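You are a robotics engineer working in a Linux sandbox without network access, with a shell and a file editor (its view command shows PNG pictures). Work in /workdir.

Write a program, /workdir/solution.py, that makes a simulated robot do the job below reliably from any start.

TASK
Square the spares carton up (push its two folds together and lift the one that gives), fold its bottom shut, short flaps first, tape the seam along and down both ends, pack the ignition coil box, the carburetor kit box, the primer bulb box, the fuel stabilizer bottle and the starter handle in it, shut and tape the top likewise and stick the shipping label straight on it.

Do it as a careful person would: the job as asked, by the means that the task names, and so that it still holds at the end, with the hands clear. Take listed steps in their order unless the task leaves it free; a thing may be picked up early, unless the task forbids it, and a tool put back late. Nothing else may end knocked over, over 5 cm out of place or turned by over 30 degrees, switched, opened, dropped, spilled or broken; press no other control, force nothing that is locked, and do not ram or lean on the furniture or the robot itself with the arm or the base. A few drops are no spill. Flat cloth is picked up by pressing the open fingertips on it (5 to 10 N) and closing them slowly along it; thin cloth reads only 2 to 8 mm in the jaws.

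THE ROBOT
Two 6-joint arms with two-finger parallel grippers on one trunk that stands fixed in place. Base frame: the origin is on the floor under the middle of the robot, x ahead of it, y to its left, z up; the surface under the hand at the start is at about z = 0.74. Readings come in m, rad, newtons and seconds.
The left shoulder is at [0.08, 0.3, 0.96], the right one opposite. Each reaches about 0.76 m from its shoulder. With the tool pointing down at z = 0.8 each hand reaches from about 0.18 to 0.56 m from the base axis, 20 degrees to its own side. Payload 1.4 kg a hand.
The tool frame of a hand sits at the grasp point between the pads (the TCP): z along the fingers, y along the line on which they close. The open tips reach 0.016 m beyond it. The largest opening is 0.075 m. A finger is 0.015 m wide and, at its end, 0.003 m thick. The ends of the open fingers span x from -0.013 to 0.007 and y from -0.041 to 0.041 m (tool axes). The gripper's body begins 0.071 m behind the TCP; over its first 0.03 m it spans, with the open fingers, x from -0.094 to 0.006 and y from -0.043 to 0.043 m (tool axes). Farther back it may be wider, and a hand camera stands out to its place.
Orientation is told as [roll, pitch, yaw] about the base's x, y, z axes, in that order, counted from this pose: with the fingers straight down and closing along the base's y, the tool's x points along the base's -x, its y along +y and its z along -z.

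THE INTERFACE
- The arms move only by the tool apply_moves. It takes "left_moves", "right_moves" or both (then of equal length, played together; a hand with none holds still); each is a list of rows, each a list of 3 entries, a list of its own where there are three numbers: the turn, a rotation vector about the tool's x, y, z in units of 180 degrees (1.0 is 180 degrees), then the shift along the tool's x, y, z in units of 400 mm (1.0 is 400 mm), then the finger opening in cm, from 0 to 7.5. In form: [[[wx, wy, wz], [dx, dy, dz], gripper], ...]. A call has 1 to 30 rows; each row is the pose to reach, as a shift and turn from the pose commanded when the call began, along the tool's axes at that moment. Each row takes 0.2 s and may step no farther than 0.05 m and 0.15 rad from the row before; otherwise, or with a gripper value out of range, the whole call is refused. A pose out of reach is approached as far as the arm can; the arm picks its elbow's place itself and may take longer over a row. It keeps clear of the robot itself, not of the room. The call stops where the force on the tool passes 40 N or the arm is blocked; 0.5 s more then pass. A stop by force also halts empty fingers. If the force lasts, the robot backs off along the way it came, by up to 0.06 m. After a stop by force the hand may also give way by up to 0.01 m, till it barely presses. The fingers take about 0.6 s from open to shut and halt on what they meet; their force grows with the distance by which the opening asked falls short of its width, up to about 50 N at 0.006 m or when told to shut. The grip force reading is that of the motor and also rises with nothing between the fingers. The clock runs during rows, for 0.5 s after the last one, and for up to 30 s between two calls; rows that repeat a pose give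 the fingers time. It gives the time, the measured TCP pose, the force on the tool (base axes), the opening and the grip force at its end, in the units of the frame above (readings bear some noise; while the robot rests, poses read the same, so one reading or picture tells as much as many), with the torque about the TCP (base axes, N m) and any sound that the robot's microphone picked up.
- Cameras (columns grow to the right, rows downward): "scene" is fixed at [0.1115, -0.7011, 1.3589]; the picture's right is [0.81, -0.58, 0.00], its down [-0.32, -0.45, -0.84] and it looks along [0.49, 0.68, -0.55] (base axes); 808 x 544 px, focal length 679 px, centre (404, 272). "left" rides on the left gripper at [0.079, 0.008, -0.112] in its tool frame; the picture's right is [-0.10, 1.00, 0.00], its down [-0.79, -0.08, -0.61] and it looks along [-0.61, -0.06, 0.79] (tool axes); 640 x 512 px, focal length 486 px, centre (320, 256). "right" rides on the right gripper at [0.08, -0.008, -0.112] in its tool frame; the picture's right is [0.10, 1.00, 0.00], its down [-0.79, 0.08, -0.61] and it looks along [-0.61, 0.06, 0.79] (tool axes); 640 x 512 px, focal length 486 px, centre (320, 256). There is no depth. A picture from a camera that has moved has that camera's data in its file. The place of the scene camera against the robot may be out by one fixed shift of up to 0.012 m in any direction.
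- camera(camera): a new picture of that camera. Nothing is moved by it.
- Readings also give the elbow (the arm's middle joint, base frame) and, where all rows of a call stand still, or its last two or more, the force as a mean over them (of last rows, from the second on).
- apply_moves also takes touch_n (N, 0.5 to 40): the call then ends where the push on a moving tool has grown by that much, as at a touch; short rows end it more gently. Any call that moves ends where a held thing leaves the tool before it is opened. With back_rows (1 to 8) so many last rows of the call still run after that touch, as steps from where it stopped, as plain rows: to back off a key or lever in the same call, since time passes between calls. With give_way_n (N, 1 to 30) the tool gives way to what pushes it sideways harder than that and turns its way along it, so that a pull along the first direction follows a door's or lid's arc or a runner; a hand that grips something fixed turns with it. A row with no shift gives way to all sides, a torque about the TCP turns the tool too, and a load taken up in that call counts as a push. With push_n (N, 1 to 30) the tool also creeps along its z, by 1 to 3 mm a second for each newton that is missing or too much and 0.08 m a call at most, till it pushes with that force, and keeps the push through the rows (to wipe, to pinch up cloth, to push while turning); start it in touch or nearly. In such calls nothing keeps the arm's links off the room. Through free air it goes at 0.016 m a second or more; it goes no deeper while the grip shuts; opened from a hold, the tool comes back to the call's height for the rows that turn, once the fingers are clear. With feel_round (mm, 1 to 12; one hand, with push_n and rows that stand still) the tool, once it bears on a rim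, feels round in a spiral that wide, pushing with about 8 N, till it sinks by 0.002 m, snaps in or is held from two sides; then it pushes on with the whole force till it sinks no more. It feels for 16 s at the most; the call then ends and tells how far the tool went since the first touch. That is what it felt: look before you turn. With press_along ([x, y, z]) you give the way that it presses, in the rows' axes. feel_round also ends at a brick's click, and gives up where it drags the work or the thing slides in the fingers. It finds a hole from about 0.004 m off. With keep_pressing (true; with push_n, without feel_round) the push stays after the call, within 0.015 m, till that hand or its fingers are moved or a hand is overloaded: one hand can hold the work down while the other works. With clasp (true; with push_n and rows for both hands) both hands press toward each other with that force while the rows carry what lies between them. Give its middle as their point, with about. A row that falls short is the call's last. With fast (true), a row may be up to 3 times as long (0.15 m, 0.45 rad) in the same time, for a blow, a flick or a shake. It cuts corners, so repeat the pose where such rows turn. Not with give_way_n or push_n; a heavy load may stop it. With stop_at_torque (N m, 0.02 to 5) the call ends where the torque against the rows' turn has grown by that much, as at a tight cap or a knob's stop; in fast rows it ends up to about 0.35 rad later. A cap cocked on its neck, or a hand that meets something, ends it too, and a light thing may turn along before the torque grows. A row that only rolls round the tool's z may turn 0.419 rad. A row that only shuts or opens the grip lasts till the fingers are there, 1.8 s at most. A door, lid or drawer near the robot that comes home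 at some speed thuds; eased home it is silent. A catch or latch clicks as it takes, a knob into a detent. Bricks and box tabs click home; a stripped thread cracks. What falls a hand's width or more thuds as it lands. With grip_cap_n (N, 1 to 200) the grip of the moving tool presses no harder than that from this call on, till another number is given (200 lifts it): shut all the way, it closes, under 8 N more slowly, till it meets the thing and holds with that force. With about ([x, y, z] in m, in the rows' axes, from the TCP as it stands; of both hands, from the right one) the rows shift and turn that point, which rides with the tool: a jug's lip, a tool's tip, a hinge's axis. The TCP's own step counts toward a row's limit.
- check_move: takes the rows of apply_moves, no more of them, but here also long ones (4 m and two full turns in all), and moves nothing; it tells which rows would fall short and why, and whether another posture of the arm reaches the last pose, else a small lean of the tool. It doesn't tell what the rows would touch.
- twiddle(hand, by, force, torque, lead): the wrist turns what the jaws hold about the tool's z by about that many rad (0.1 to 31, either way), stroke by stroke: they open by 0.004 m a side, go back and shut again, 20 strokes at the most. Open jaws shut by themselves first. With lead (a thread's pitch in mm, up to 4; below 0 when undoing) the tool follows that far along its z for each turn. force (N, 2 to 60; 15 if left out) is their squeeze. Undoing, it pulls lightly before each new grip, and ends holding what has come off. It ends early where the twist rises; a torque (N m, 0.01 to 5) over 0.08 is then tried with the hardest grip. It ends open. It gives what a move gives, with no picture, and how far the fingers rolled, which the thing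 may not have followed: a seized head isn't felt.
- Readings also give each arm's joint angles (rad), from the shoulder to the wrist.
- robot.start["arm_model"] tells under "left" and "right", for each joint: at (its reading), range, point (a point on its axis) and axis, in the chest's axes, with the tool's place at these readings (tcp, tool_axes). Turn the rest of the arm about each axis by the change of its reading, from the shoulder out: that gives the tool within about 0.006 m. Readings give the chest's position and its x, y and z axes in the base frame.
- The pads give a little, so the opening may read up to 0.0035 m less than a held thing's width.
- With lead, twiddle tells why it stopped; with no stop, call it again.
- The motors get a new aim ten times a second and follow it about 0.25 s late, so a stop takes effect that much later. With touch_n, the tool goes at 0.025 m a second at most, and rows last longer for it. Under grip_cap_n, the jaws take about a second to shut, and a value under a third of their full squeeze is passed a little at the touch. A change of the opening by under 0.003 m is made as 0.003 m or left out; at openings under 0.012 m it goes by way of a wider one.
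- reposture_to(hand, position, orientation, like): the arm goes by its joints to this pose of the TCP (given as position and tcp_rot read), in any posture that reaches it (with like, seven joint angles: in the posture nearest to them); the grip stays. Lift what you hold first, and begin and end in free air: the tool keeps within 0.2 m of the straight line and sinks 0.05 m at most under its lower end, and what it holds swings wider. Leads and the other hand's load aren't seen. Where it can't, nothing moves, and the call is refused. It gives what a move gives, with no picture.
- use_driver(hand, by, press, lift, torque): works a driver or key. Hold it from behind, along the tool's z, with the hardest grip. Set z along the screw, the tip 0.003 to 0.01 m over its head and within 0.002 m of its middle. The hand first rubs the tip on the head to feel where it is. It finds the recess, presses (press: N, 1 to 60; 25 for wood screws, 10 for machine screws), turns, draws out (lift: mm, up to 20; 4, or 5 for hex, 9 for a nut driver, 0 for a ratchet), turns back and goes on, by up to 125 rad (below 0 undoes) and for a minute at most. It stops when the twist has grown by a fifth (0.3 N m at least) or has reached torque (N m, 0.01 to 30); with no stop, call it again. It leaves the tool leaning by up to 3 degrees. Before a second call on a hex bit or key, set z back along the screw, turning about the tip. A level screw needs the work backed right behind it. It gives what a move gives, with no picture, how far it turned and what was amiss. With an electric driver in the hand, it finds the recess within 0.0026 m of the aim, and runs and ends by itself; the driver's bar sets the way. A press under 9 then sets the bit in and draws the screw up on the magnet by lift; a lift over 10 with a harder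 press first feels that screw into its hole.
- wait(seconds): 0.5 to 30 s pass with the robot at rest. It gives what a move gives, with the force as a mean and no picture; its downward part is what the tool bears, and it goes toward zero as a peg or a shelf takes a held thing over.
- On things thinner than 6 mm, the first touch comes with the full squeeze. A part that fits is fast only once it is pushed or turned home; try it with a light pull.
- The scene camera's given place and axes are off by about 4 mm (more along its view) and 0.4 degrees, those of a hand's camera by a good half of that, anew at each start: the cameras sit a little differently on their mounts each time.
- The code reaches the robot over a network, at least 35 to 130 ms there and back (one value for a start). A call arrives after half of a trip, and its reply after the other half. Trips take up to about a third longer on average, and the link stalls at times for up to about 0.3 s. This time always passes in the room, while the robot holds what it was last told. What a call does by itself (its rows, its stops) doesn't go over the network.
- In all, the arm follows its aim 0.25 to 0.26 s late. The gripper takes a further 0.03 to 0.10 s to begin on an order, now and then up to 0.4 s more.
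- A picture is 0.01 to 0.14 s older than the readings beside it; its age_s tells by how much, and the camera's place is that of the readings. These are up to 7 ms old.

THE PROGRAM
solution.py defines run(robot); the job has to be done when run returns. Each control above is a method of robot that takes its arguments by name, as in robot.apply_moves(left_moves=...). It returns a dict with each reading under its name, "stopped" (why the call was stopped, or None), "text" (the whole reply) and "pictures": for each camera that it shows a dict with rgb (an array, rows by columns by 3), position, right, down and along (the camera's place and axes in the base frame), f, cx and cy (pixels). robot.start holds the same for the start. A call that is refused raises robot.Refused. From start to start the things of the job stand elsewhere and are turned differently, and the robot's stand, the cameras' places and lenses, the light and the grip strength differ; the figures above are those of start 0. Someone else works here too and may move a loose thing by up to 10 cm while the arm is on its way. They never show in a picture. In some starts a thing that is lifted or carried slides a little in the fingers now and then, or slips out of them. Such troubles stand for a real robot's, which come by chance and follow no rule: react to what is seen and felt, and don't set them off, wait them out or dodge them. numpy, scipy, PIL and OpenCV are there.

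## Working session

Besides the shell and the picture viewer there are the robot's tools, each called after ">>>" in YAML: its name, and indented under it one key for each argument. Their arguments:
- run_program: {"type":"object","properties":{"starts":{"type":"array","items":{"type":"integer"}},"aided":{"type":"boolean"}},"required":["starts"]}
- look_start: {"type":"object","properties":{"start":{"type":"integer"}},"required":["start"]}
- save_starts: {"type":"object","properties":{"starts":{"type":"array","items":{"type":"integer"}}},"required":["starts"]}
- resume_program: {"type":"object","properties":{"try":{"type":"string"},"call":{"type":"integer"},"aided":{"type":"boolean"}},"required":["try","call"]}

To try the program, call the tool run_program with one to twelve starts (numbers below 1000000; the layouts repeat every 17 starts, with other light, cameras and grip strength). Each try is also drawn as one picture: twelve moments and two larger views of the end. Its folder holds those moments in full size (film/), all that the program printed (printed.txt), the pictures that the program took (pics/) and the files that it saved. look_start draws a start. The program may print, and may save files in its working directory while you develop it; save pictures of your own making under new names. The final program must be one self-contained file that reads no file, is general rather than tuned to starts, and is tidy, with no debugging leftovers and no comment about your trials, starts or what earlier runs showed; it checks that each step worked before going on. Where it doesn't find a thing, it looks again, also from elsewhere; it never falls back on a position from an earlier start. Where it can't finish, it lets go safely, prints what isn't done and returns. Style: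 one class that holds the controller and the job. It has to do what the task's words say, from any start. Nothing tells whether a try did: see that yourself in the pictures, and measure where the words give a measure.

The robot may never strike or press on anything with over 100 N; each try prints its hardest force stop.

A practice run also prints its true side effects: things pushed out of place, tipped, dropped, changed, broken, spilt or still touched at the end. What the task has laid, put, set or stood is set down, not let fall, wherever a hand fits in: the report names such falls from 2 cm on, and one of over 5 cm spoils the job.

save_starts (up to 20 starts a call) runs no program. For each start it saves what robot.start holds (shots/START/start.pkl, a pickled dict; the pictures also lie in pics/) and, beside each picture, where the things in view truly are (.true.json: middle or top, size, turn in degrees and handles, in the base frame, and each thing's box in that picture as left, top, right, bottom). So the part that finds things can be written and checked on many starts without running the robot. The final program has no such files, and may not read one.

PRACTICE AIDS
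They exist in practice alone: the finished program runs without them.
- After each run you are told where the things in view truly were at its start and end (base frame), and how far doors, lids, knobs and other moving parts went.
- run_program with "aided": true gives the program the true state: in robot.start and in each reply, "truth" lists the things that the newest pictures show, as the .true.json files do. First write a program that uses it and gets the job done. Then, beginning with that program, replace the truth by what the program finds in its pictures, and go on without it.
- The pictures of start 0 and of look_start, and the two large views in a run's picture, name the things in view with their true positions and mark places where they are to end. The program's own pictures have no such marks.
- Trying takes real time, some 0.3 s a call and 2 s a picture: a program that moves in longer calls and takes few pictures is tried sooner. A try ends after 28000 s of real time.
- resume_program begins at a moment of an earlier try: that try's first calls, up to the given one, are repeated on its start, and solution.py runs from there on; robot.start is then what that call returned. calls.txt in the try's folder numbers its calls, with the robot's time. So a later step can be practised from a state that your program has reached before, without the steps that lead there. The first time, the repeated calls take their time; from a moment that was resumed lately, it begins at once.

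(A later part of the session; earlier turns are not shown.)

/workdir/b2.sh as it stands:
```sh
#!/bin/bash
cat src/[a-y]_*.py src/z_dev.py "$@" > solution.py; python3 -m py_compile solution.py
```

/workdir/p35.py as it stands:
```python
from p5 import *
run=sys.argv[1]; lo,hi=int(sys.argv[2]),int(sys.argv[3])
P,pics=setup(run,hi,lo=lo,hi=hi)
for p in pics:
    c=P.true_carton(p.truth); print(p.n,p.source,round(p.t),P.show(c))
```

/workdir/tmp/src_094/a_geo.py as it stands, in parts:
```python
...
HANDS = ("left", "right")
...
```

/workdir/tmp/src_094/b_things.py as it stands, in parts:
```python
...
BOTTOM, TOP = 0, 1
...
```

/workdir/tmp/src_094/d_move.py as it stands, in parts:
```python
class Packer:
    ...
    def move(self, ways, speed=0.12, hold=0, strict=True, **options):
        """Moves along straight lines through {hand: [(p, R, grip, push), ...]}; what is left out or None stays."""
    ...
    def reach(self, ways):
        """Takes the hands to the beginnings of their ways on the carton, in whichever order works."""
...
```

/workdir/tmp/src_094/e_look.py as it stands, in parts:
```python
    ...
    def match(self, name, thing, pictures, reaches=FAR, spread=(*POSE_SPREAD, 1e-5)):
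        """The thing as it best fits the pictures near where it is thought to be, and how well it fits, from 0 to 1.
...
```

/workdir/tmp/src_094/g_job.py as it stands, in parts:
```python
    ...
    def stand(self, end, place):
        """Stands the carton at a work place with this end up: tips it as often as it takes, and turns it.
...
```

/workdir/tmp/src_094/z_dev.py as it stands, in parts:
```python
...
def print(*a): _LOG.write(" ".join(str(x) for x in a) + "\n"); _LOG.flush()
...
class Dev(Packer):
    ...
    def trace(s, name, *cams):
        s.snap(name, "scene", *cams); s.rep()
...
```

```bash
cd /workdir && grep -n "carry\|carton\|Trouble\|==" runs/094_start62/log.txt | sed -n 1,200p | awk '{print substr($0,1,170)}' | sed -n 28,75p; python3 p35.py 094_start62 395 450 2>&1 | tail -20
```

```text
124:   find carton #297 -4 3 -1 mm 0.2 deg sk 90/90 0.99 246 | -22 11 -1 mm -44.8 deg sk 83/90 0.29 247
142:== bent #312 at [ 0.422 -0.027  0.864] x -29.3 z [ 0.  0. -1.] skew 88 bot [90 90 90 92] top [2 0 1 1]
145:   find carton #319 -5 2 -1 mm 0.5 deg sk 87/87 0.93 244 | -4 2 -1 mm 0.1 deg sk 87/87 0.87 255
149:== held #337 at [ 0.422 -0.028  0.864] x -29.1 z [ 0.  0. -1.] skew 87 bot [90 90 90 92] top [1 ? ? ?]
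153:== touch #343 at [ 0.422 -0.028  0.864] x -29.0 z [ 0.  0. -1.] skew 87 bot [90 90 90 92] top [1 0 ? 1]
170:== half #356 at [ 0.422 -0.028  0.864] x -29.0 z [ 0. -0. -1.] skew 87 bot [90 90 90 92] top [1 0 ? 1]
190:   find carton #391 -5 1 -1 mm -0.2 deg sk 88/87 0.88 293 | -5 1 -1 mm 0.0 deg sk 88/87 0.87 254
193:   carry [0.39 0.  ] -90 [ 0.  0. -1.] 1.13
194:   find carton #409 -2 -2 -1 mm -2.3 deg sk 87/87 0.93 246 | 14 4 -1 mm 59.8 deg sk 89/87 0.22 275
196:   carry [0.39 0.  ] -90 [-1. -0. -0.] 0.95
197:   find carton #422 -4 1 0 mm 0.5 deg sk 88/87 0.89 195 | -51 -4 45 mm 0.5 deg sk 87/87 0.55 191
198:   carry [0.39 0.  ] -90 [-0.  0.  1.] 0.9
199:   find carton #435 25 6 -29 mm 0.1 deg sk 89/87 0.73 194 | -31 7 -29 mm -1.8 deg sk 88/87 0.23 220
200:   carry [0.39 0.  ] -88 [-0. -0.  1.] 0.73
201:   find carton #448 25 6 -29 mm -0.0 deg sk 89/87 0.70 235 | 92 10 -29 mm 0.2 deg sk 89/87 0.15 235
203:Trouble: the flaps are out of reach
205:== trouble #449 at [ 0.365 -0.004  0.819] x -88.1 z [1.   0.03 0.  ] skew 87 bot [? 90 90 90] top [? 0 ? 1]
206:   find carton #457 24 7 -29 mm 0.1 deg sk 89/87 0.55 257 | 24 7 -29 mm 0.2 deg sk 89/87 0.55 256
207:   find carton #464 25 7 -29 mm -0.0 deg sk 89/87 0.56 535 | 25 7 -29 mm -0.1 deg sk 89/87 0.56 535
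210:Trouble: the flaps are out of reach
212:== trouble #465 at [ 0.365 -0.004  0.819] x -88.1 z [1.   0.03 0.  ] skew 87 bot [90 90 90 90] top [? ? ? 1]
213:   find carton #473 24 5 -29 mm -0.2 deg sk 89/87 0.55 287 | 24 5 -29 mm -0.2 deg sk 89/87 0.55 287
215:Trouble: the flaps are out of reach
217:== trouble #474 at [ 0.365 -0.004  0.819] x -88.1 z [1.   0.03 0.  ] skew 87 bot [90 90 90 90] top [? ? 0 ?]
218:   find carton #482 25 7 -29 mm 0.3 deg sk 89/87 0.58 262 | 25 7 -29 mm 0.3 deg sk 89/87 0.47 298
220:   find carton #488 24 20 -29 mm -0.4 deg sk 89/87 0.76 187
221:Trouble: the carton has been moved
222:    at check_carton:1297 < reach:1038 < splay:1898 < open_top:2280 < attempt:2313 #488
223:== trouble #489 at [ 0.365 -0.004  0.819] x -88.1 z [1.   0.03 0.  ] skew 87 bot [90 90 90 ?] top [0 0 0 1]
224:   find carton #497 25 6 -29 mm -0.1 deg sk 89/87 0.74 281
226:   find carton #502 24 7 -29 mm -0.6 deg sk 89/87 0.67 128
234:== bent #510 at [0.362 0.054 0.873] x -82.2 z [ 0.99  0.14 -0.  ] skew 88 bot [90 89 90 ?] top [0 0 0 1]
237:   find carton #517 27 2 -29 mm -0.1 deg sk 90/88 0.66 314 | 27 2 -29 mm -0.1 deg sk 90/88 0.66 314
238:MARK standing the carton upright call 517 t 868.7 cpu 85
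279:Trouble: the carburetor kit box can't be put into the carton
281:== trouble #641 at [0.372 0.01  0.819] x -94.2 z [ 1.   -0.07 -0.  ] skew 88 bot [90 89 90 ?] top [0 ? 1 1]
282:   find carton #649 24 3 -29 mm 0.2 deg sk 90/88 0.71 270
323:Trouble: the carburetor kit box can't be put into the carton
325:== trouble #770 at [0.372 0.01  0.819] x -94.2 z [ 1.   -0.07 -0.  ] skew 88 bot [90 ? 90 ?] top [0 ? 1 1]
326:   find carton #778 22 4 -29 mm 0.2 deg sk 90/88 0.80 235
367:Trouble: the carburetor kit box can't be put into the carton
369:== trouble #892 at [0.372 0.01  0.819] x -94.2 z [ 1.   -0.07 -0.  ] skew 88 bot [90 ? 90 ?] top [0 ? 1 1]
370:   find carton #900 26 3 -29 mm 0.7 deg sk 90/88 0.71 236
411:Trouble: the carburetor kit box can't be put into the carton
413:== trouble #1024 at [0.372 0.01  0.819] x -94.2 z [ 1.   -0.07 -0.  ] skew 88 bot [90 89 90 ?] top [0 ? 1 1]
414:   find carton #1032 25 3 -29 mm 0.0 deg sk 90/88 0.69 276
455:Trouble: the carburetor kit box can't be put into the carton
457:== trouble #1148 at [0.372 0.01  0.819] x -94.2 z [ 1.   -0.07 -0.  ] skew 88 bot [90 ? 90 ?] top [0 ? 1 1]
408 right 683 at [ 0.396 -0.001  0.864] x -88.8 z [-0.  0. -1.] skew 87 bot [90 90 90 92] top [? 0 ? 1]
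409 scene 683 at [ 0.396 -0.001  0.864] x -88.8 z [-0.  0. -1.] skew 87 bot [90 90 90 92] top [? 0 ? 1]
412 scene 691 at [ 0.396 -0.001  0.864] x -88.8 z [-0.  0. -1.] skew 87 bot [90 90 90 92] top [? 0 ? 1]
413 left 691 at [ 0.396 -0.001  0.864] x -88.8 z [-0.  0. -1.] skew 87 bot [90 90 90 92] top [? 0 ? 1]
414 right 691 at [ 0.396 -0.001  0.864] x -88.8 z [-0.  0. -1.] skew 87 bot [90 90 90 92] top [? 0 ? 1]
419 left 705 at [ 0.396 -0.003  0.818] x -90.0 z [-1.  0. -0.] skew 87 bot [90 90 90 ?] top [0 0 0 1]
421 right 708 at [ 0.396 -0.003  0.818] x -90.0 z [-1.  0. -0.] skew 87 bot [90 90 90 ?] top [0 0 0 1]
422 scene 708 at [ 0.396 -0.003  0.818] x -90.0 z [-1.  0. -0.] skew 87 bot [90 90 90 ?] top [0 0 0 1]
425 scene 718 at [ 0.396 -0.003  0.818] x -90.0 z [-1.  0. -0.] skew 87 bot [90 90 90 ?] top [0 0 0 1]
426 left 718 at [ 0.396 -0.003  0.818] x -90.0 z [-1.  0. -0.] skew 87 bot [90 90 90 ?] top [0 0 0 1]
427 right 718 at [ 0.396 -0.004  0.818] x -90.0 z [-1. -0.  0.] skew 87 bot [90 ? 90 ?] top [0 0 0 1]
432 left 730 at [ 0.452 -0.007  0.819] x -92.0 z [ 1.   -0.03  0.  ] skew 87 bot [90 ? 90 90] top [0 0 0 ?]
434 right 733 at [ 0.452 -0.007  0.819] x -92.0 z [ 1.   -0.03  0.  ] skew 87 bot [90 90 90 90] top [? 0 ? ?]
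435 scene 733 at [ 0.452 -0.007  0.819] x -92.0 z [ 1.   -0.03  0.  ] skew 87 bot [90 90 90 90] top [? 0 ? ?]
438 scene 742 at [ 0.451 -0.007  0.819] x -91.9 z [ 1.   -0.03  0.  ] skew 87 bot [90 90 90 90] top [? 0 ? 1]
439 left 742 at [ 0.451 -0.007  0.819] x -91.9 z [ 1.   -0.03  0.  ] skew 87 bot [90 90 90 90] top [? 0 ? 1]
440 right 742 at [ 0.451 -0.007  0.819] x -91.9 z [ 1.   -0.03  0.  ] skew 87 bot [90 90 90 90] top [? 0 ? 1]
445 left 751 at [ 0.365 -0.004  0.818] x -88.2 z [1.   0.03 0.  ] skew 87 bot [90 90 90 ?] top [0 0 0 ?]
447 right 756 at [ 0.365 -0.004  0.819] x -88.1 z [1.   0.03 0.  ] skew 87 bot [? 90 90 90] top [? 0 ? 1]
448 scene 756 at [ 0.365 -0.004  0.819] x -88.1 z [1.   0.03 0.  ] skew 87 bot [? 90 90 90] top [? 0 ? 1]
```

```bash
cd /workdir && cat src/z_dev.py && cat > p40.py <<'E'
import re,glob,sys,numpy as np
S=[]
for f in sorted(glob.glob('runs/0[89][49]_start*/log.txt')):
    for l in open(f):
        m=re.match(r'\s+find carton #(\d+) (\S+) (\S+) (\S+) mm (\S+) deg sk \S+ (\S+) (\d+)',l)
        if m:
            S.append((f.split('/')[1],int(m[1]),float(m[6]),int(m[7]),m[2],m[3],m[4],m[5]))
sh=np.array([s[2] for s in S]); print(len(S),np.percentile(sh,[1,2,5,10,25,50]))
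for s in S:
    if s[2]<0.8 and s[0]!='094_start62': print(*s)
E
python3 p40.py
```

```text
from scipy.optimize import least_squares
import pickle, os, time as _time, traceback
np.set_printoptions(precision=4, suppress=True, linewidth=220)
_LOG = open("log.txt", "w") if os.getcwd() != "/workdir" else __import__("sys").stdout
_print = print
def print(*a): _LOG.write(" ".join(str(x) for x in a) + "\n"); _LOG.flush()
WN = ["front", "right", "back", "left"]
class Spy:
    def __init__(s, robot, dev): s.robot, s.dev, s.start, s.Refused = robot, dev, robot.start, robot.Refused
    def __getattr__(s, name):
        def call(**kw):
            r = getattr(s.robot, name)(**kw); s.dev.n += 1; s.dev.upd(r)
            x = [l for l in r.get("text", "").split("\n") if l and not l.startswith(("t:", "left_", "right_", "chest", "right joints", "left joints", "stops so far"))]
            if r.get("stopped") or "out of reach" in r.get("text", ""): print("  STOP", s.dev.n, x)
            elif name != "camera" and x: print("  TEXT", s.dev.n, x)
            return r
        return call
def true_pose(t, n): return vec(*t["centre"][:2], t["yaw"] - 90 * (n == "starter handle"))
class Dev(Packer):
    def __init__(s, robot, state=None):
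        s.n = 0; s.k = 0; s.T = {}; s.seen = {}; s.upd(robot.start); s._fake = getattr(robot, "rows", None) == 0
        start = robot.start
        if state:
            first = pickle.load(open(f"/workdir/runs/{state[0]}/pics.pkl", "rb"))
            robot.start = start = dict(first, **{k: v for k, v in start.items() if k != "pictures"})
        else: pickle.dump(start, open("pics.pkl", "wb"))
        super().__init__(Spy(robot, s))
        if state:
            pickle.dump(first, open("pics.pkl", "wb"))
            f = open(f"/workdir/runs/{state[0]}/states.pkl", "rb"); got = None
            try:
                while True:
                    n, b = pickle.load(f)
                    if n <= state[1]: got = b
            except EOFError: pass
            s.__dict__.update(pickle.loads(got)); s.n = state[1]
            for c in [s.carton, s.across, s.slanted, *s.maybe]:
                if c and not hasattr(c, "taped"): c.taped = ()
            for h in HANDS:
                if not hasattr(s.hand[h], "grasp"): s.hold(h)
    def upd(s, r):
        if r.get("truth"): s.seen = {t["name"].replace("red ", ""): t for t in r["truth"]}; s.T.update(s.seen)
    def keep(s, picture, shot, cover):
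        if s._fake: return
        rec = dict(n=s.n, t=s.reading["t"], png=cv2.imencode(".png", shot["rgb"], [16, 1])[1], cover=np.float32(cover), truth=s.seen,
                   **{k: v for k, v in vars(picture).items() if k != "image"})
        picture.n = s.n
        with open("pics.pkl", "ab") as f: pickle.dump(rec, f)
    def off(s, name, thing):
        if name == "carton":
            c = s.true_carton(s.T)
            if c is None: return "?"
            R = thing.axes @ c.axes.T
            return "%.0f %.0f %.0f mm %.1f deg sk %.0f/%.0f" % (*(1e3 * (thing.origin - c.origin)), np.degrees(rotvec_of(R))[2], thing.skew, c.skew)
        if name not in s.T: return "at %.3f %.3f %.0f" % (*thing.origin[:2], heading(thing.axes[:, 0]))
        t = true_pose(s.T[name], name)
        return "%.0f %.0f mm %.1f deg" % (*(1e3 * (thing.origin[:2] - t[:2])), wrap(heading(thing.axes[:, 0]) - t[2], 180 if "box" in name else 360))
    def judge(s, name, found):
        print("   find", name[:7], f"#{s.n}", " | ".join(s.off(name, t) + " %.2f %d" % (sh, t.seen) for t, sh in sorted(found, key=lambda x: -x[1])[:2]))
    def mark(s, name):
        print("MARK", name, "call", s.n, "t", s.reading["t"], "cpu %.0f" % _time.process_time()); s.save()
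    def save(s):
        b = pickle.dumps({k: v for k, v in s.__dict__.items() if k not in ("robot", "reading", "turns") and not k.startswith("_")})
        with open("states.pkl", "ab") as f: pickle.dump((s.n, b), f)
    def play(s, rows, **kw):
        s.save()
        try: return super().play(rows, **kw)
        finally: s.save()
    def true_carton(s, T=None):
        T = s.seen if T is None else T
        c = altered(s.carton) if s.carton else make_carton(ZERO, np.eye(3), 2.); c.flaps = c.flaps.copy(); names = {"spares carton": 0}
        for i, w in enumerate(WN):
            if i: names[f"spares carton {w} wall"] = i
            for e, en in enumerate(("bottom", "top")):
                n = f"spares carton {w} {en} flap"; names[n] = 4 + 4 * e + i
                if n in T: c.flaps[e, i] = T[n]["now"]
            if i and f"spares carton {w} wall" in T: a = T[f"spares carton {w} wall"]["now"]; c.skew = 180 - a if i == 2 else a
        c0 = altered(c, origin=ZERO, axes=np.eye(3)); P = panels(c0); A, B = [], []
        for n, k in names.items():
            if n in T:
                A.append(P[k][0]); B.append(T[n]["centre"])
                if k >= 4: A.append(flap_frame(c0, k // 4 - 1, k % 4, 0)[0]); B.append(T[n]["pivot"])
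        if len(A) < 4: return None
        A, B = np.array(A), np.array(B); R = Rotation.align_vectors(B - B.mean(0), A - A.mean(0))[0].as_matrix()
        c.axes, c.origin = R, B.mean(0) - R @ A.mean(0); c.known = [k for n, k in names.items() if n in T]
        return c
    def show(s, c):
        if c is None: return "unseen"
        z = c.axes[:, 2]; f = lambda e: " ".join("%d" % c.flaps[e, i] if 4 + 4 * e + i in getattr(c, "known", range(12)) else "?" for i in range(4))
        return f"at {c.origin.round(3)} x {heading(c.axes[:, 0]):.1f} z {z.round(2)} skew {c.skew:.0f} bot [{f(0)}] top [{f(1)}]"
    def rep(s, *hands):
        for h in hands or HANDS:
            (p, R), (a, Ra) = s.pose(h), s.aim(h)
            print(f"  #{s.n} t={s.reading['t']} {h[0]} pt", s.point(h).round(3), "e", (1e3 * (s.point(h) - a - Ra @ s.hand[h].contact)).round(1), "deg", np.degrees(rotvec_of(R @ Ra.T)).round(1), "F", s.reading[h + "_ft_force"], "w", s.reading[h + "_width"], s.reading[h + "_grasp_force"])
    def snap(s, name, *cams):
        s.k += 1; T = {}
        for c in cams or ("scene",):
            p = s.robot.camera(camera=c)["pictures"][c]; T.update(s.seen)
            cv2.imwrite(f"s{s.k:02d}_{name}_{c}.jpg", np.ascontiguousarray(p["rgb"][:, :, ::-1]), [1, 90])
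        c = s.true_carton(T); print("==", name, f"#{s.n}", s.show(c)); return c
    def true_things(s):
        s.things = {n: make_thing(vec(*t["centre"][:2], TABLE if n not in SPARES else t["foot_top_z"][0]), about(UP, true_pose(t, n)[2])) for n, t in s.T.items() if n in SHAPES}
    def trace(s, name, *cams):
        s.snap(name, "scene", *cams); s.rep()
    def sweep(s,works,goal):
        ok=super().sweep(works,goal)
        if s._fake:
            s.move({w.hand:[w.at(goal)] for w in works})
            for w in works: w.angle=goal
        return ok or s._fake
    def note(s):
        print("    at", " < ".join(f"{f.name}:{f.lineno}" for f in traceback.extract_tb(__import__("sys").exc_info()[2])[::-1][:5]), f"#{s.n}"); s.snap("trouble")
1116 [0.563 0.693 0.75  0.79  0.85  0.9  ]
084_start32 343 0.78 244 -0 0 1 -0.2
084_start32 504 0.78 276 1 2 -1 -0.7
084_start32 747 0.75 332 0 2 -0 0.0
084_start32 975 0.79 310 1 5 -0 0.0
084_start33 618 0.79 326 3 1 -0 0.7
084_start35 160 0.6 110 3 9 -2 -1.7
084_start37 356 0.77 291 -2 -5 -1 -4.1
084_start37 369 0.78 262 -5 0 -0 0.3
084_start37 653 0.78 316 -7 -0 -0 -0.8
084_start37 685 0.75 296 -3 2 -0 0.4
084_start37 771 0.77 266 -5 0 -0 0.5
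084_start38 282 0.7 282 7 -3 -1 -0.8
084_start39 356 0.78 266 -19 -5 -1 0.0
084_start39 1022 0.74 281 -17 -4 -0 -0.5
084_start42 299 0.79 277 -9 1 -1 -0.2
084_start45 195 0.77 329 -2 1 -1 0.6
084_start48 425 0.72 287 -9 5 -0 -0.4
089_start43 206 0.78 320 -2 2 -1 -0.8
089_start43 924 0.79 347 -1 7 -0 0.8
089_start43 1163 0.78 314 2 5 -0 -0.0
089_start44 320 0.77 260 -3 -6 -1 0.5
089_start44 333 0.67 291 -5 -5 -1 0.9
089_start44 576 0.75 284 -7 -5 -0 -0.4
089_start44 715 0.76 288 -6 -5 -0 -0.3
089_start44 790 0.79 240 -5 -6 -0 -0.3
089_start46 229 0.78 282 3 -2 -1 -0.8
089_start46 415 0.25 96 -2 -1 73 0.0
089_start46 475 0.77 232 9 -1 73 -0.2
089_start46 549 0.78 198 2 -0 73 0.0
089_start46 562 0.75 221 6 -1 73 -0.1
089_start46 762 0.78 173 2 -1 73 0.0
089_start46 801 0.77 218 0 -2 73 0.1
089_start46 919 0.35 101 6 -3 73 0.4
089_start46 927 0.75 201 -11 -1 73 -0.0
089_start46 1080 0.37 121 0 -2 73 0.0
089_start46 1088 0.72 174 -33 1 72 -0.2
089_start46 1140 0.64 188 44 -2 28 0.2
089_start46 1153 0.43 223 33 12 28 8.1
089_start46 1158 0.49 505 49 1 28 2.7
089_start47 229 0.74 344 3 -3 -0 -0.4
089_start47 321 0.79 270 5 -1 -1 -0.1
089_start47 513 0.79 292 2 -4 -0 -0.8
089_start47 590 0.79 299 2 -2 -0 -1.3
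089_start47 712 0.78 326 3 -3 -0 -0.8
089_start47 753 0.78 358 4 -4 -0 -0.1
089_start47 758 0.61 56 1 -10 -0 3.2
089_start47 766 0.79 332 8 -7 -0 4.1
089_start47 919 0.77 301 1 -2 -0 -1.9
089_start49 265 0.7 169 30 59 -1 -2.2
089_start49 428 0.75 298 2 6 -1 -0.3
089_start49 498 0.76 276 0 5 -1 0.4
089_start49 879 0.69 348 -0 5 -0 0.0
089_start49 906 0.77 301 1 6 -0 0.7
089_start56 618 0.78 273 -15 -6 -0 0.5
089_start66 423 0.7 288 -3 -1 3 -0.2
089_start66 580 0.75 282 -1 2 -1 0.4
089_start66 593 0.79 249 -1 0 -1 -0.2
089_start66 663 0.73 270 -2 1 -1 -0.4
089_start66 1146 0.73 248 1 1 -0 -0.2
089_start66 1221 0.73 267 -1 1 -0 -0.4
089_start66 1234 0.74 293 -1 1 -0 -1.0
089_start66 1312 0.74 249 -2 1 -0 -0.7
089_start66 1325 0.78 276 -1 -1 -0 -1.0
089_start66 1406 0.79 275 -0 -1 -0 -0.5
089_start66 1420 0.71 267 -0 -1 -0 -1.0
089_start66 1496 0.76 253 1 -0 -0 -1.8
089_start66 1509 0.77 257 -2 -1 -0 -1.1
089_start66 1583 0.75 303 -2 -0 -0 -1.9
089_start66 1656 0.79 258 -15 11 -0 16.0
089_start66 1669 0.79 241 -14 9 -0 15.1
089_start66 1687 0.79 241 -14 9 -0 15.1
089_start66 1710 0.79 249 -14 8 -0 15.2
089_start66 1741 0.76 277 -15 8 -0 15.2
089_start66 1746 0.79 285 -14 6 -0 14.5
089_start66 1759 0.75 268 -13 6 -0 14.0
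089_start66 1764 0.71 289 -13 7 -0 14.1
094_start54 539 0.75 51 -6 -3 -0 -0.4
094_start57 155 0.79 338 -4 -0 1 -0.5
094_start57 502 0.53 72 -3 -2 -0 0.1
094_start57 521 0.7 298 -7 0 -0 -0.5
094_start57 576 0.74 66 -3 -2 -0 0.8
094_start57 592 0.69 348 -6 1 -0 -0.2
094_start57 612 0.76 292 -6 -1 -0 0.5
094_start57 817 0.77 277 -5 1 -0 -0.7
094_start59 269 0.79 323 -6 2 -1 -0.2
094_start59 391 0.79 254 -5 -2 -1 -2.9
094_start59 459 0.75 117 -10 1 -0 -0.3
094_start59 477 0.7 286 -7 1 -0 -0.3
094_start59 511 0.76 287 -5 3 -0 -0.2
094_start59 554 0.75 300 -4 2 -0 -0.4
094_start59 590 0.76 286 -5 2 -0 -0.2
094_start59 810 0.48 122 -1 4 -0 -1.8
094_start59 864 0.76 286 -6 0 -0 -2.0
094_start61 246 0.78 320 -5 -1 -1 0.3
094_start61 755 0.78 364 -5 -3 -0 0.2
094_start63 217 0.65 370 3 -2 -1 -0.6
094_start64 200 0.78 318 -0 -1 -1 0.2
094_start64 274 0.78 242 -2 -1 -1 -0.5
094_start64 681 0.56 61 -0 -10 -0 4.3
094_start64 695 0.53 66 -14 -10 -0 3.6
094_start83 482 0.74 269 3 2 -1 -0.1
094_start83 790 0.78 312 3 2 -0 0.0
094_start83 916 0.7 254 4 3 -0 -0.1
```

```bash
cd /workdir && cat rs.sh && cat src/h_tape.py
```

```text
#!/bin/bash
# rs.sh RUN CALL "first step words" N  -> solution.py continues N steps from there
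cat > e34.py <<F
def run(robot):
    d = Dev(robot, state=('$1',$2))
    steps = d.steps(); i = next(i for i, s in enumerate(steps) if "$3" in s[0])
    try: $5; d.work(steps[i:i+$4])
    except Exception: print(traceback.format_exc()[-900:])
    d.snap("end")
F
sed -i 's/try: ; /try: /' e34.py; ./b2.sh e34.py

    # ------------------------------------------------------------ taping

    def hold_flaps(self, end, force=15.0):
        """The left hand's open fingers lay both long flaps down, near the end at which the tape will arrive."""
        top, along = seam(self.carton)
        R = frame(-along * sin(38) - UP * cos(38), along)
        way = [(touching(top + 0.068 * along + (0.056 * cos(a) + gap) * UP, UP, R), R, min(7.5, 200 * (0.076 - 0.056 * sin(a))),
                -UP * push) for a, gap, push in [(35, 0.035, 0), (35, 0.005, 0)] + [(a, 0, (a - 40) / 5) for a in range(45, 91, 9)]]
        self.travel("left", *way[0][:3])
        self.check_carton()
        self.maybe = [self.carton]
        self.move({"left": way[1:] + [(None, None, None, -force * UP)]}, speed=0.04, hold=2)
        flaps = self.carton.flaps.copy()
        flaps[end] = 90
        self.carton = altered(self.carton, flaps=flaps)

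    def tape(self, end):
        """Tapes a seam, puts the gun back and looks at the tape."""
        if end not in self.sealed:
            self.roll_tape(end)
        self.park("left")
        if "tape gun" in self.homes:
            if not self.hand["right"].load:
                self.take("right", "tape gun", GUN_GRASP)
            self.put("right", self.homes["tape gun"])
        if not self.tape_is_whole(end):
            self.sealed.discard(end)
            raise RuntimeError("the tape has a gap, or doesn't hold the flaps down")
        self.runs = 0

    def tape_is_whole(self, end):
        """Whether the flaps stay down, and the tape shows all along its way."""
        pictures = self.see_carton()
        if self.carton.flaps[end, LONG].min() < 75:
            return False
        self.carton = altered(bent(self.carton, end, range(4), 90), taped={*self.carton.taped, end})
        far, _, near = tape_way(self.carton)
        for h, (spot, normal) in (("right", far[1:]), ("left", near[::2])):
            pictures += self.view(h, spot, 0.3, facing=normal, above=19)
        return all(self.tape_shows(pictures))

    def tape_shows(self, pictures):
        """For each stretch of the upper end's seam that is in sight, whether it has the tape's deeper colour."""
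        (top, along), (far, _, near) = seam(self.carton), tape_way(self.carton)
        cells = [(spot - down * UP, normal) for spot, normal in (far[1:], near[::2]) for down in (0, 0.02)]
        cells += [(top + x * along, UP) for x in np.linspace(-0.096, 0.096, 11)]
        depths = [tape_depth(pictures, *cell, np.cross(UP, along), self.obstacles("carton")) for cell in cells]
        print("   tape", f"#{self.n}", np.round(depths, 2))  #D
        return [depth > 0.1 for depth in depths if not np.isnan(depth)]

    def roll_tape(self, end):
        """Rolls the tape on from end to end and cuts it, while the left hand holds the flaps and the carton.

        The roller goes round the edges without pressing, or it would shoot over them. The tape is heard to rip off
        the roll while it is being laid, and to snap when it is cut."""
        self.stand(end, self.slanted)
        self.park("left")
        self.take("right", "tape gun", GUN_GRASP)
        self.hold_flaps(end)
        self.trace("held")  #D
        (top, along), (far, over, near) = seam(self.carton), tape_way(self.carton)
        across, aside = np.cross(UP, along), (0, 0, 0.007, -0.007)[self.runs % 4]
        shift = aside * across - 0.004 * UP

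        def at(spot, normal, gap=0.0, force=0.0, drag=0.0, lean=None):
            p, R = gun_pose(GUN_GRASP, self.carton, spot, normal, gap, lean)
            return p + shift, R, 0, drag * np.cross(across, normal) - force * normal

        def backed(way, **options):
            self.move({"right": way, "left": [(None, None, None, -14 * UP - 0.7 * w[3] * vec(1, 1, 0)) for w in way]},
                      strict=False, **options)

        def touched(spot, normal):
            """How far along the face the roller is from a spot on it; the shift takes up how far it is off its line."""
            off = self.point("right") - shift - spot - ROLLER_RADIUS * normal
            print(f"   #{self.n} run {(spot + off - top) @ along:.3f} {(spot + off - top)[2]:.3f} n {off @ normal * 1e3:.1f} side {(off + shift) @ across * 1e3:.1f} Fn {-self.felt('right') @ normal:.1f} drag {self.felt('right') @ np.cross(across, normal):.1f} sh {(1e3 * shift).round()}")  #D
            shift[:] += 0.8 * normal * np.clip(off @ normal, -0.008, 0.008) - 0.4 * across * ((off + shift) @ across - aside)
            return off @ np.cross(across, normal)

        def land(spot, normal):
            self.settle("right", within=0.002)
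            backed([at(spot, normal, 0.004), at(spot, normal, 0, ROLLER_FORCE)], speed=0.03, hold=2)
            touched(spot, normal)
            backed([at(spot, normal, 0, ROLLER_FORCE)], hold=2)

        def roll(goal, normal):
            """Rolls on in steps till it is near the goal, and gives the spot reached.

            It pushes the harder the longer the roller sticks, and aims as much short as the roller ran ahead of its last aim."""
            onward, before, aimed, urge = np.cross(across, normal), -9, 9, 0
            for _ in range(20):
                run = touched(goal, normal)
                if run > -0.005:
                    return goal + run * onward
                before, urge = run, (urge + 1) * (run < before + 0.004)
                aimed = min(run + 0.03, 0.001 - np.clip(run - aimed, 0, 0.009))
                backed([at(goal + x * onward, normal, 0, ROLLER_FORCE, 1 + min(urge, 6)) for x in np.linspace(run, aimed, 4)[1:]], speed=0.05)
            raise RuntimeError("the tape gun doesn't roll on")

        def finish(face, following):
            (_, last, normal), (first, _, onward) = face, following
            spot, edge = roll(last, normal), last + BRINK * onward
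            backed([at(spot, normal), at(spot, normal, 0.006), *[at(edge, normal * cos(a) + onward * sin(a), 0.006) for a in (0, 30, 60, 90)],
                    at(first, onward, 0.006)], speed=0.04)
            land(first, onward)

        self.travel("right", *at(*far[::2], 0.012)[:3])
        self.see_held("right")  #D
        self.heard, self.runs = "", self.runs + 1
        land(*far[::2])
        self.trace("touch")  #D
        finish(far, over)
        roll(top - 0.02 * along, UP)
        self.trace("half")  #D
        if "rip" not in self.sounds():
            raise RuntimeError("the tape didn't stick")
        self.hold_aside([self.balls("right", self.solve("right", *pose)[0]) for pose in gun_poses(GUN_GRASP, self.carton)[5:]])
        finish(over, near)
        spot = roll(*near[1:])
        self.sounds()
        for lean in (-35, -30, -25, -20):
            backed([at(spot, along, 0, ROLLER_FORCE, lean=lean)], speed=0.05)
            if "snap" in self.sounds():
                break
        self.sealed.add(end)
        backed([at(spot, along, lean=lean), at(spot, along, 0.03, lean=lean)], speed=0.04)
        self.move({"left": [(None, None, None, ZERO), (self.aim("left")[0] + 0.03 * UP,)]}, speed=0.06)

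    def sounds(self):
        """What has been heard since this was last asked."""
        heard, self.heard = self.heard, ""
        return heard

    def hold_aside(self, gun_ways):
        """The left hand leaves the seam, which the tape holds by now, and presses on the carton beside it."""
        (top, along), (p, R) = seam(self.carton), self.aim("left")
        side, boxes = np.cross(along, UP), self.obstacles("carton")
        self.move({"left": [(p, R, None, ZERO), (p + 0.012 * UP,), (p + 0.012 * UP + 0.04 * side - 0.04 * R[:, 2],)]}, speed=0.06)
        spots = touching(top + 0.055 * side - 0.03 * along, UP, self.turns)
        k, _ = self.best("left", [(spots + rise * UP, self.turns, boxes, panels(self.carton), other)
                                  for rise, other in [(0.03, gun_ways[0])] + [(0, other) for other in gun_ways]],
                         0.5 * (1 + self.turns[:, 2, 2]))
        if k is None:
            raise RuntimeError("the left hand can't hold the carton beside the seam")
        self.travel("left", spots[k] + 0.03 * UP, self.turns[k], 0)
        self.move({"left": [(spots[k],), (None, None, None, -12 * UP)]}, speed=0.05)
```

```bash
cd /workdir && cat src/d_move.py
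```

```text
class Packer:
    """The controller of both arms, and the job."""

    def __init__(self, robot):
        self.robot, self.reading = robot, robot.start
        chest, chest_axes = np.array(self.reading["chest position"]), np.array(self.reading["chest axes"])
        self.arm = {h: make_arm(self.reading["arm_model"][h], chest, chest_axes) for h in HANDS}
        self.hand = {h: SimpleNamespace(grip=7.5) for h in HANDS}
        self.turns, self.random, self.failures = tool_turns(), np.random.default_rng(0), 0
        self.things, self.carton, self.maybe, self.scene_error, self.tints = {}, None, [], np.zeros(6), {}
        self.table = self.across = self.slanted = self.pinch = None
        self.heard, self.runs, self.empty_grip = "", 0, 0.0
        self.astray, self.doubts, self.homes, self.sealed = None, Counter(), {}, set()
        for h in HANDS:
            (p, R), (eye, axes) = self.read_pose(h), camera_pose(self.reading["pictures"][h])
            self.arm[h].mount = (eye - p) @ R, R.T @ axes
            self.hold(h)
            self.resync(h)

    # ------------------------------------------------------------ where the arms are

    def angles(self, h):
        return np.array(self.reading[h + "_joint angles"])[JOINTS]

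    def read_pose(self, h):
        turned = Rotation.from_euler("xyz", self.reading[h + "_tcp_rot"]).as_matrix()
        return np.array(self.reading[h + "_position"]), turned @ DOWN

    def load_torques(self, h, q, push):
        """The torques about the joints of what the hand carries and of the answer to its push."""
        hand = self.hand[h]
        p, R, P, A = forward(self.arm[h], q)
        return joint_torques(P, A, p + R @ hand.middle, -hand.weight * UP) - joint_torques(P, A, p + R @ hand.contact, push)

    def posture(self, h):
        """The joint angles as they truly are."""
        arm, q = self.arm[h], self.angles(h)
        return q + arm.error[:6] + FLEX * (own_weight(arm, q) + self.load_torques(h, q, self.hand[h].push))[0]

    def pose_at(self, h, q):
        p, R, _, _ = forward(self.arm[h], q)
        return p[0] + self.arm[h].error[6:9], R[0]

    def pose(self, h):
        return self.pose_at(h, self.posture(h))

    def aim(self, h):
        return self.pose_at(h, self.hand[h].q)

    def point(self, h):
        """Where the point that the hand works with is."""
        p, R = self.pose(h)
        return p + R @ self.hand[h].contact

    def felt(self, h):
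        """The force with which the hand pushes, from how far it has stayed behind its aim."""
        hand = self.hand[h]
        p, R, P, A = forward(self.arm[h], hand.q)
        levers = np.cross(A[0], p + R @ hand.contact - P[0]) / (STIFFNESS * FRICTION)[:, None]
        return hand.push + np.linalg.lstsq(levers, (hand.q - self.posture(h)) / FRICTION, rcond=None)[0]

    def solve(self, h, p, R):
        return inverse(self.arm[h], p - self.arm[h].error[6:9], R)

    def resync(self, h):
        hand = self.hand[h]
        hand.push, hand.lag, hand.trim = ZERO, np.zeros(6), np.zeros(6)
        hand.q, hand.command = self.posture(h), self.read_pose(h)

    def aim_here(self, h):
        """Has the motors aim at the pose that the hand has; a row that falls short leaves their aim unknown."""
        with suppress(self.robot.Refused):
            self.reading = self.robot.reposture_to(hand=h, position=self.reading[h + "_position"],
                                                   orientation=self.reading[h + "_tcp_rot"], like=self.reading[h + "_joint angles"])

    def hold(self, h, name=None, grasp=None):
        """Notes what a hand holds, and how."""
        hand = self.hand[h]
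        hand.load, hand.grasp, hand.weight, hand.middle, hand.contact, hand.held = name, grasp, 0.0, ZERO, TIP, np.zeros((0, 4))
        if name in WARES:
            ware, (place, axes) = WARES[name], grasp
            hand.weight, hand.middle = ware.weight, (ware.middle - place) @ axes
            hand.contact = (ROLLER - place) @ axes if name == "tape gun" else TIP
            hand.held = np.c_[(ware.balls[:, :3] - place) @ axes, ware.balls[:, 3]]

    def held_thing(self, h, grasp=None):
        (p, R), (place, axes) = self.pose(h), grasp or self.hand[h].grasp
        return make_thing(p - R @ axes.T @ place, R @ axes.T)

    def check_holds(self):
        """Notes what has left a hand as lying on the table below it."""
        for h, hand in self.hand.items():
            if hand.load in WARES and self.reading[h + "_width"] < jaw_width(hand.load, hand.grasp) - 0.012:
                name, thing = hand.load, self.held_thing(h)
                self.things[name], self.astray = lying(name, thing.origin, about(UP, heading(thing.axes[:, 0]))), (name, h)
                self.hold(h)
                raise RuntimeError(f"the {name} has slipped out of the {h} hand")
            if hand.load == "label" and self.reading[h + "_grasp_force"] < 1.12 * self.empty_grip:
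                self.hold(h)
                raise RuntimeError("the label isn't between the fingers")

    # ------------------------------------------------------------ moving

    def play(self, rows, **options):
        """Runs {hand: (postures, grips, pushes)}, with aims that make up for load, friction and the arms' errors."""
        aims, lags = {}, {}
        for h, (q, grip, push) in rows.items():
            arm, hand = self.arm[h], self.hand[h]
            load, lags[h] = self.load_torques(h, q, push), [hand.lag]
            for step in np.diff(q, axis=0, prepend=[hand.q]):
                lags[h].append(np.clip(lags[h][-1] + step / 0.002, -1, 1))
            motors = (q - arm.error[:6] - FLEX * (own_weight(arm, q) + load) - load / STIFFNESS
                      + FRICTION * lags[h][1:] + hand.trim)
            p, R, _, _ = forward(arm, np.clip(motors, arm.range[:, 0] + 0.01, arm.range[:, 1] - 0.01))
            aims[h] = np.r_[[hand.command[0]], p], np.r_[[hand.command[1]], R]
        shifts = {h: np.diff(p, axis=0) for h, (p, _) in aims.items()}
        turns = {h: rotvec_of(R[:-1].transpose(0, 2, 1) @ R[1:]) for h, (_, R) in aims.items()}
        parts = np.max([np.maximum(norm(shifts[h]) / 0.048, norm(turns[h]) / 0.145) for h in rows], 0).astype(int) + 1
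        index, share = np.repeat(np.arange(len(parts)), parts), np.concatenate([np.arange(1, n + 1) / n for n in parts])
        aims = {h: (p[index] + shifts[h][index] * share[:, None], R[index] @ turn(turns[h][index] * share[:, None]))
                for h, (p, R) in aims.items()}
        first = 0
        while first < len(index):
            steps = {}
            for h, (p, R) in aims.items():
                p0, R0 = self.hand[h].command
                steps[h] = rotvec_of(R0.T @ R[first:first + 30]) / np.pi, (p[first:first + 30] - p0) @ R0 / 0.4
            wide = np.flatnonzero(np.max([norm(w) for w, _ in steps.values()], 0) > 0.9)
            count = wide[0] if len(wide) else min(30, len(index) - first)
            self.reading = self.robot.apply_moves(**options, **{
                h + "_moves": [[w[k].tolist(), d[k].tolist(), float(rows[h][1][index[first + k]])] for k in range(count)]
                for h, (w, d) in steps.items()})
            self.heard += " ".join(re.findall("heard: .*", self.reading["text"]))
            short = re.search(r"out of reach.*?row (\d+)", self.reading["text"])
            first += int(short[1]) if short else count
            for h, (q, grip, push) in rows.items():
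                hand, k = self.hand[h], index[first - 1]
                hand.q, hand.grip, hand.push, hand.lag = q[k], grip[k], push[k], lags[h][k + 1]
                hand.command = aims[h][0][first - 1], aims[h][1][first - 1]
            reset = [h for h in HANDS if self.reading["stopped"] or f"{h} hand out of reach" in self.reading["text"]]
            for h in reset:
                self.resync(h)
                if not self.reading["stopped"]:
                    self.aim_here(h)
            self.check_holds()
            if reset:
                return False
        return True

    def move(self, ways, speed=0.12, hold=0, strict=True, **options):
        """Moves along straight lines through {hand: [(p, R, grip, push), ...]}; what is left out or None stays."""
        last = {h: (*self.aim(h), self.hand[h].grip, self.hand[h].push) for h in ways}
        rows = {h: [] for h in ways}
        for i in range(max(len(way) for way in ways.values())):
            ends = {}
            for h, way in ways.items():
                given = (*way[min(i, len(way) - 1)], None, None, None)
                ends[h] = [old if new is None else new for old, new in zip(last[h], given)]
            turns = {h: rotvec_of(last[h][1].T @ ends[h][1]) for h in ways}
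            count = 1 + int(max(max(norm(ends[h][0] - last[h][0]) / (0.2 * speed), norm(turns[h]) / min(0.12, 2 * speed),
                                    norm(ends[h][3] - last[h][3]) / 2.5) for h in ways))
            for h, share in product(ways, np.arange(1, count + 1) / count):
                (p0, R0, _, f0), (p1, _, grip, f1) = last[h], ends[h]
                rows[h].append((p0 + (p1 - p0) * share, R0 @ turn(turns[h] * share), grip, f0 + (f1 - f0) * share))
            last = ends
        for h in ways:
            p, R, grip, push = (np.array(part) for part in zip(*rows[h] + rows[h][-1:] * hold))
            q, margin = self.solve(h, p, R)
            if margin.min() < min(-0.04, margin[0] - 0.02):
                raise RuntimeError(f"the {h} hand can't reach where it has to go")
            rows[h] = q, grip, push
        if not self.play(rows, **options) and strict:
            raise RuntimeError(self.reading["stopped"] or "a hand fell short of its way")

    def settle(self, *hands, within=0.0012):
        """Trims the aims till the hands have come to rest where they should."""
        for _ in range(3):
            rows = {}
            for h in hands:
                hand, (p, R) = self.hand[h], self.aim(h)
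                if norm(self.point(h) - p - R @ hand.contact) > within:
                    miss = hand.q - self.posture(h)
                    hand.trim = hand.trim + np.where(np.abs(miss) > 0.0015, miss, 0)
                    rows[h] = np.array([hand.q] * 2), [hand.grip] * 2, np.array([hand.push] * 2)
            if not rows or not self.play(rows):
                return

    def nudge(self, h, shift=ZERO, grip=None, push=None, **options):
        self.move({h: [(self.aim(h)[0] + shift, None, grip, push)]}, **options)

    def wait(self, seconds):
        self.reading = self.robot.wait(seconds=seconds)

    # ------------------------------------------------------------ keeping clear

    def obstacles(self, *without):
        things = {name: moved(SHAPES[name], thing.origin, thing.axes) for name, thing in self.things.items()}
        things["carton"] = panels(self.carton) if self.carton else []
        return FURNITURE + [box for name, boxes in things.items() if name not in without for box in boxes]

    def balls(self, h, q=None, grip=None):
        hand = self.hand[h]
        carried = np.r_[hand_balls(SIDE[h], hand.grip if grip is None else grip), hand.held]
        return arm_balls(self.arm[h], hand.q if q is None else q, carried)

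    @staticmethod
    def gaps(balls, boxes, other=None):
        """How far each ball (n, m) is from the boxes and from the other arm's balls."""
        centres, radii = balls
        low, high = centres.min((0, 1)) - 0.09, centres.max((0, 1)) + 0.09
        near = [b for b in boxes if (np.abs(b[0] - (low + high) / 2) < (high - low) / 2 + np.abs(b[1]) @ b[2]).all()]
        gap = box_distance(centres, near).min(-1) if near else np.full(centres.shape[:2], 0.1)
        if other is not None:
            there, sizes = other[0][0], other[1]
            square = (centres ** 2).sum(-1)[..., None] - 2 * centres @ there.T + (there ** 2).sum(-1)
            gap = np.minimum(gap, (np.sqrt(np.maximum(square, 0)) - sizes).min(-1) - 0.008)
        hand = centres[:, :-ARM_BALLS]
        columns = np.hypot(hand[..., 0] - COLUMN[0], np.abs(hand[..., 1]) - COLUMN[1]) - 0.075
        gap[:, :-ARM_BALLS] = np.minimum(gap[:, :-ARM_BALLS], columns + np.maximum(hand[..., 2] - 1.05, 0))
        return gap - radii

    def ease(self, h, p, R, grip, boxes, touched=(), other=None):
        """Rates tool poses: 1 and more is at ease, under 0 is out of reach or in the way of something.

        The fingertips may touch the boxes named so, and the rest of the hand needs less room the nearer it is to them."""
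        q, margin = self.solve(h, p, R)
        rating = (margin - 0.02) / 0.12
        for chunk in np.array_split(np.flatnonzero(rating > 0), 1 + (rating > 0).sum() // 200):
            if len(chunk):
                balls = self.balls(h, q[chunk], grip)
                away = norm(balls[0][0][:, None] - balls[0][0][:4]).min(1)
                need = np.minimum(0.002 + 0.2 * away, 0.015)
                room = np.minimum(self.gaps(balls, boxes, other) / np.maximum(need, 0.006),
                                  np.where(away > 0, (self.gaps(balls, touched) + 0.001) / need, 9))
                rating[chunk] = np.minimum(rating[chunk], room.min(1))
        return rating

    def best(self, h, stages, costs, grip=0):
        """The best candidate and its worth. A stage: the candidates' poses, the boxes to avoid and to touch, other balls."""
        rating, costs = np.full(len(costs), 1.3), costs + 0.15 * min(self.failures, 4) * self.random.random(len(costs))
        for p, R, *_ in stages:
            rating = np.minimum(rating, (self.solve(h, p, R)[1] - 0.02) / 0.12)
        order = np.argsort(costs - rating)
        order = order[rating[order] > 0]
        found, worth = None, -np.inf
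        for first in range(0, len(order), 150):
            keep = order[first:first + 150]
            for p, R, *around in stages:
                keep = keep[(rating[keep] > 0) & (rating[keep] - costs[keep] > worth)]
                if len(keep):
                    rating[keep] = np.minimum(rating[keep], self.ease(h, p[keep], R[keep], grip, *around))
            for k in keep[rating[keep] > 0]:
                if rating[k] - costs[k] > worth:
                    found, worth = k, rating[k] - costs[k]
        return found, worth

    def share(self, options, stages_of):
        """The best of several options {hand: its part in a job}, with each hand's candidate, and its worth."""
        found, worth = None, -np.inf
        for option in options:
            alone = {h: self.best(h, *stages_of(option, h)) for h in option}
            first = min(option, key=lambda h: alone[h][1])
            picks, least = {first: alone[first][0]}, alone[first][1]
            if least > worth and OTHER[first] in option:
                k, (stages, costs) = picks[first], stages_of(option, OTHER[first])
                others = [self.balls(first, self.solve(first, p[k], R[k])[0], 0) for p, R, *_ in stages_of(option, first)[0]]
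                picks[OTHER[first]], second = self.best(OTHER[first], [(*s, other) for s, other in zip(stages, others)], costs)
                least = min(least, second)
            if least > worth:
                found, worth = (option, picks), least
        return found, worth

    def route(self, h, goal, grip, without=()):
        """Postures that lead to the goal posture clear of everything, or None."""
        start, boxes, other = self.hand[h].q, self.obstacles(*without), self.balls(OTHER[h])
        grip, limits = max(grip, self.hand[h].grip), self.arm[h].range
        ends = self.balls(h, np.array([start, goal]), grip)
        end_gaps = self.gaps(ends, boxes, other)

        def line(a, b):
            return np.linspace(a, b, int(np.abs(b - a).max() / 0.04) + 2)[1:]

        def margins(q):
            return inverse(self.arm[h], *forward(self.arm[h], q)[:2])[1]

        def free(a, b):
            balls = self.balls(h, line(a, b), grip)
            need = np.min([gap - 0.002 + 0.15 * norm(balls[0] - at) for at, gap in zip(ends[0], end_gaps)], 0)
            clear = (self.gaps(balls, boxes, other) > np.minimum(need, 0.022)).all(1)
            return np.logical_and.accumulate(clear & (margins(line(a, b)) > min(0.08, least) - 0.01))

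        def backed_off(q):
            p, R = self.pose_at(h, q)
            shifts = [d * way for d in (0.04, 0.08, 0.15) for way in (UP, -R[:, 2], unit(UP - R[:, 2]))]
            near, margin = self.solve(h, p + np.array(shifts), np.array([R] * len(shifts)))
            return [[q]] + [[q, n] for n in near[margin > 0.02] if free(q, n)[-1]]

        def length(nodes):
            return np.abs(np.diff(nodes, axis=0) * vec(2, 2, 1.5, 1, 1, 0.8)).max(1).sum()

        def grow(tree, toward):
            branch = min(tree, key=lambda way: np.abs(way[-1] - toward).sum())
            steps = free(branch[-1], toward)
            if steps.any():
                tree.append(branch + [line(branch[-1], toward)[steps][-1]])
            return steps[-1]

        def search():
            trees = backed_off(start), backed_off(goal)
            for way in sorted((a + [b[-1]] + b[::-1] for a, b in product(*trees)), key=length):
                if all(free(a, b)[-1] for a, b in zip(way, way[1:])):
                    return way
            for i in range(400):
                a, b = trees[i % 2], trees[1 - i % 2]
                around = (a[-1][-1], (start + goal) / 2)[self.random.integers(2)] + vec(0, -0.15, -0.15, 0.15, 0, 0)
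                grow(a, np.clip(self.random.normal(around, 0.45), limits[:, 0] + 0.05, limits[:, 1] - 0.05))
                if grow(b, a[-1][-1]):
                    return trees[0][-1] + trees[1][-1][::-1]
            return None

        least = margins(np.array([start, goal])).min()
        if free(start, goal)[-1]:
            return line(start, goal)
        way, found = search(), []
        while way and len(way) > 1:
            skip = next((k for k in range(len(way) - 1, 1, -1) if free(way[0], way[k])[-1]), 1)
            found, way = found + list(line(way[0], way[skip])), way[skip:]
        return np.array(found) if found else None

    def travel(self, h, p, R, grip=None, without=()):
        """Takes a hand to a pose through free air."""
        hand = self.hand[h]
        grip = hand.grip if grip is None else grip
        goal, margin = self.solve(h, p, R)
        for _ in range(3 if margin[0] > -0.02 else 0):
            way = self.route(h, goal[0], grip, without)
            if way is None:
                self.back_off(h)
                continue
            way = np.r_[[hand.q], way]
            places, axes, _, _ = forward(self.arm[h], way)
            steps = np.max([norm(np.diff(places, axis=0)) / 0.045, np.abs(np.diff(way, axis=0)).max(1) / 0.14,
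                            norm(rotvec_of(axes[:-1].transpose(0, 2, 1) @ axes[1:])) / 0.135], 0)
            run = np.r_[0, np.cumsum(steps + 1e-9)]
            at = np.r_[np.linspace(0, max(run[-1] - 0.4, 0), int(run[-1]) + 2)[1:], run[-1]]
            q = np.stack([np.interp(at, run, joint) for joint in way.T], 1)
            hand.trim = np.zeros(6)
            if self.play({h: (q, [grip] * len(q), np.zeros((len(q), 3)))}):
                return
        raise RuntimeError(f"the {h} hand found no free way")

    def reach(self, ways):
        """Takes the hands to the beginnings of their ways on the carton, in whichever order works."""
        for first in sorted(ways, key=lambda h: norm(self.aim(OTHER[h])[0] - ways[h][0][0]), reverse=True):
            if len(ways) > 1 and self.route(first, self.solve(first, *ways[first][0][:2])[0][0], ways[first][0][2]) is not None:
                break
        else:
            self.park(OTHER[first])
        for h in sorted(ways, key=lambda h: h != first):
            self.travel(h, *ways[h][0][:3])
        self.check_carton()

    def back_off(self, h):
        """Takes a hand's push off, and the hand a little way back from what it touches."""
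        (p, R), ways = self.pose(h), unit(np.delete(CUBE, 13, 0))
        worth = ways @ unit(UP - R[:, 2] - unit(self.hand[h].push))
        for distance in (0.01, 0.02, 0.04):
            q, margin = self.solve(h, p + distance * ways, np.array([R] * len(ways)))
            gaps = self.gaps(self.balls(h, q), self.obstacles(), self.balls(OTHER[h])).min(1)
            worth = worth + 40 * np.minimum(gaps, 0.015) + 20 * np.minimum(margin, 0)
        self.move({h: [(p, R, None, ZERO), (p + 0.04 * ways[worth.argmax()],)]}, speed=0.05, strict=False)

    def park(self, h):
        out = 35 * SIDE[h]
        self.travel(h, COLUMN * vec(1, SIDE[h], 1) + 0.25 * level(out) + 1.05 * UP, about(UP, out) @ about(Y, -25) @ DOWN)
```

```bash
cd /workdir && cat > e40.py <<'E'
def run(robot):
    d = Dev(robot, state=('094_start62',422))
    def carry(plan):
        d.reach(plan.ways); n=len(plan.ways['left'])
        d.move({h: way[1:3] for h, way in plan.ways.items()}, speed=0.05, hold=1); d.trace("clasp")
        for a in range(3,n-3,3):
            d.move({h: way[a:min(a+3,n-3)] for h, way in plan.ways.items()}, speed=0.1); d.trace("row%d"%a)
        d.move({h: way[-3:] for h, way in plan.ways.items()}, speed=0.05); d.trace("down")
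        for h in HANDS: print(h, plan.ways[h][2][1].round(2).tolist(), plan.ways[h][-3][1].round(2).tolist())
        raise KeyError
    d.carry=carry
    try: d.stand(TOP,d.across)
    except Exception: print(traceback.format_exc()[-300:])
E
./b2.sh e40.py
```

```text
(no output)
```

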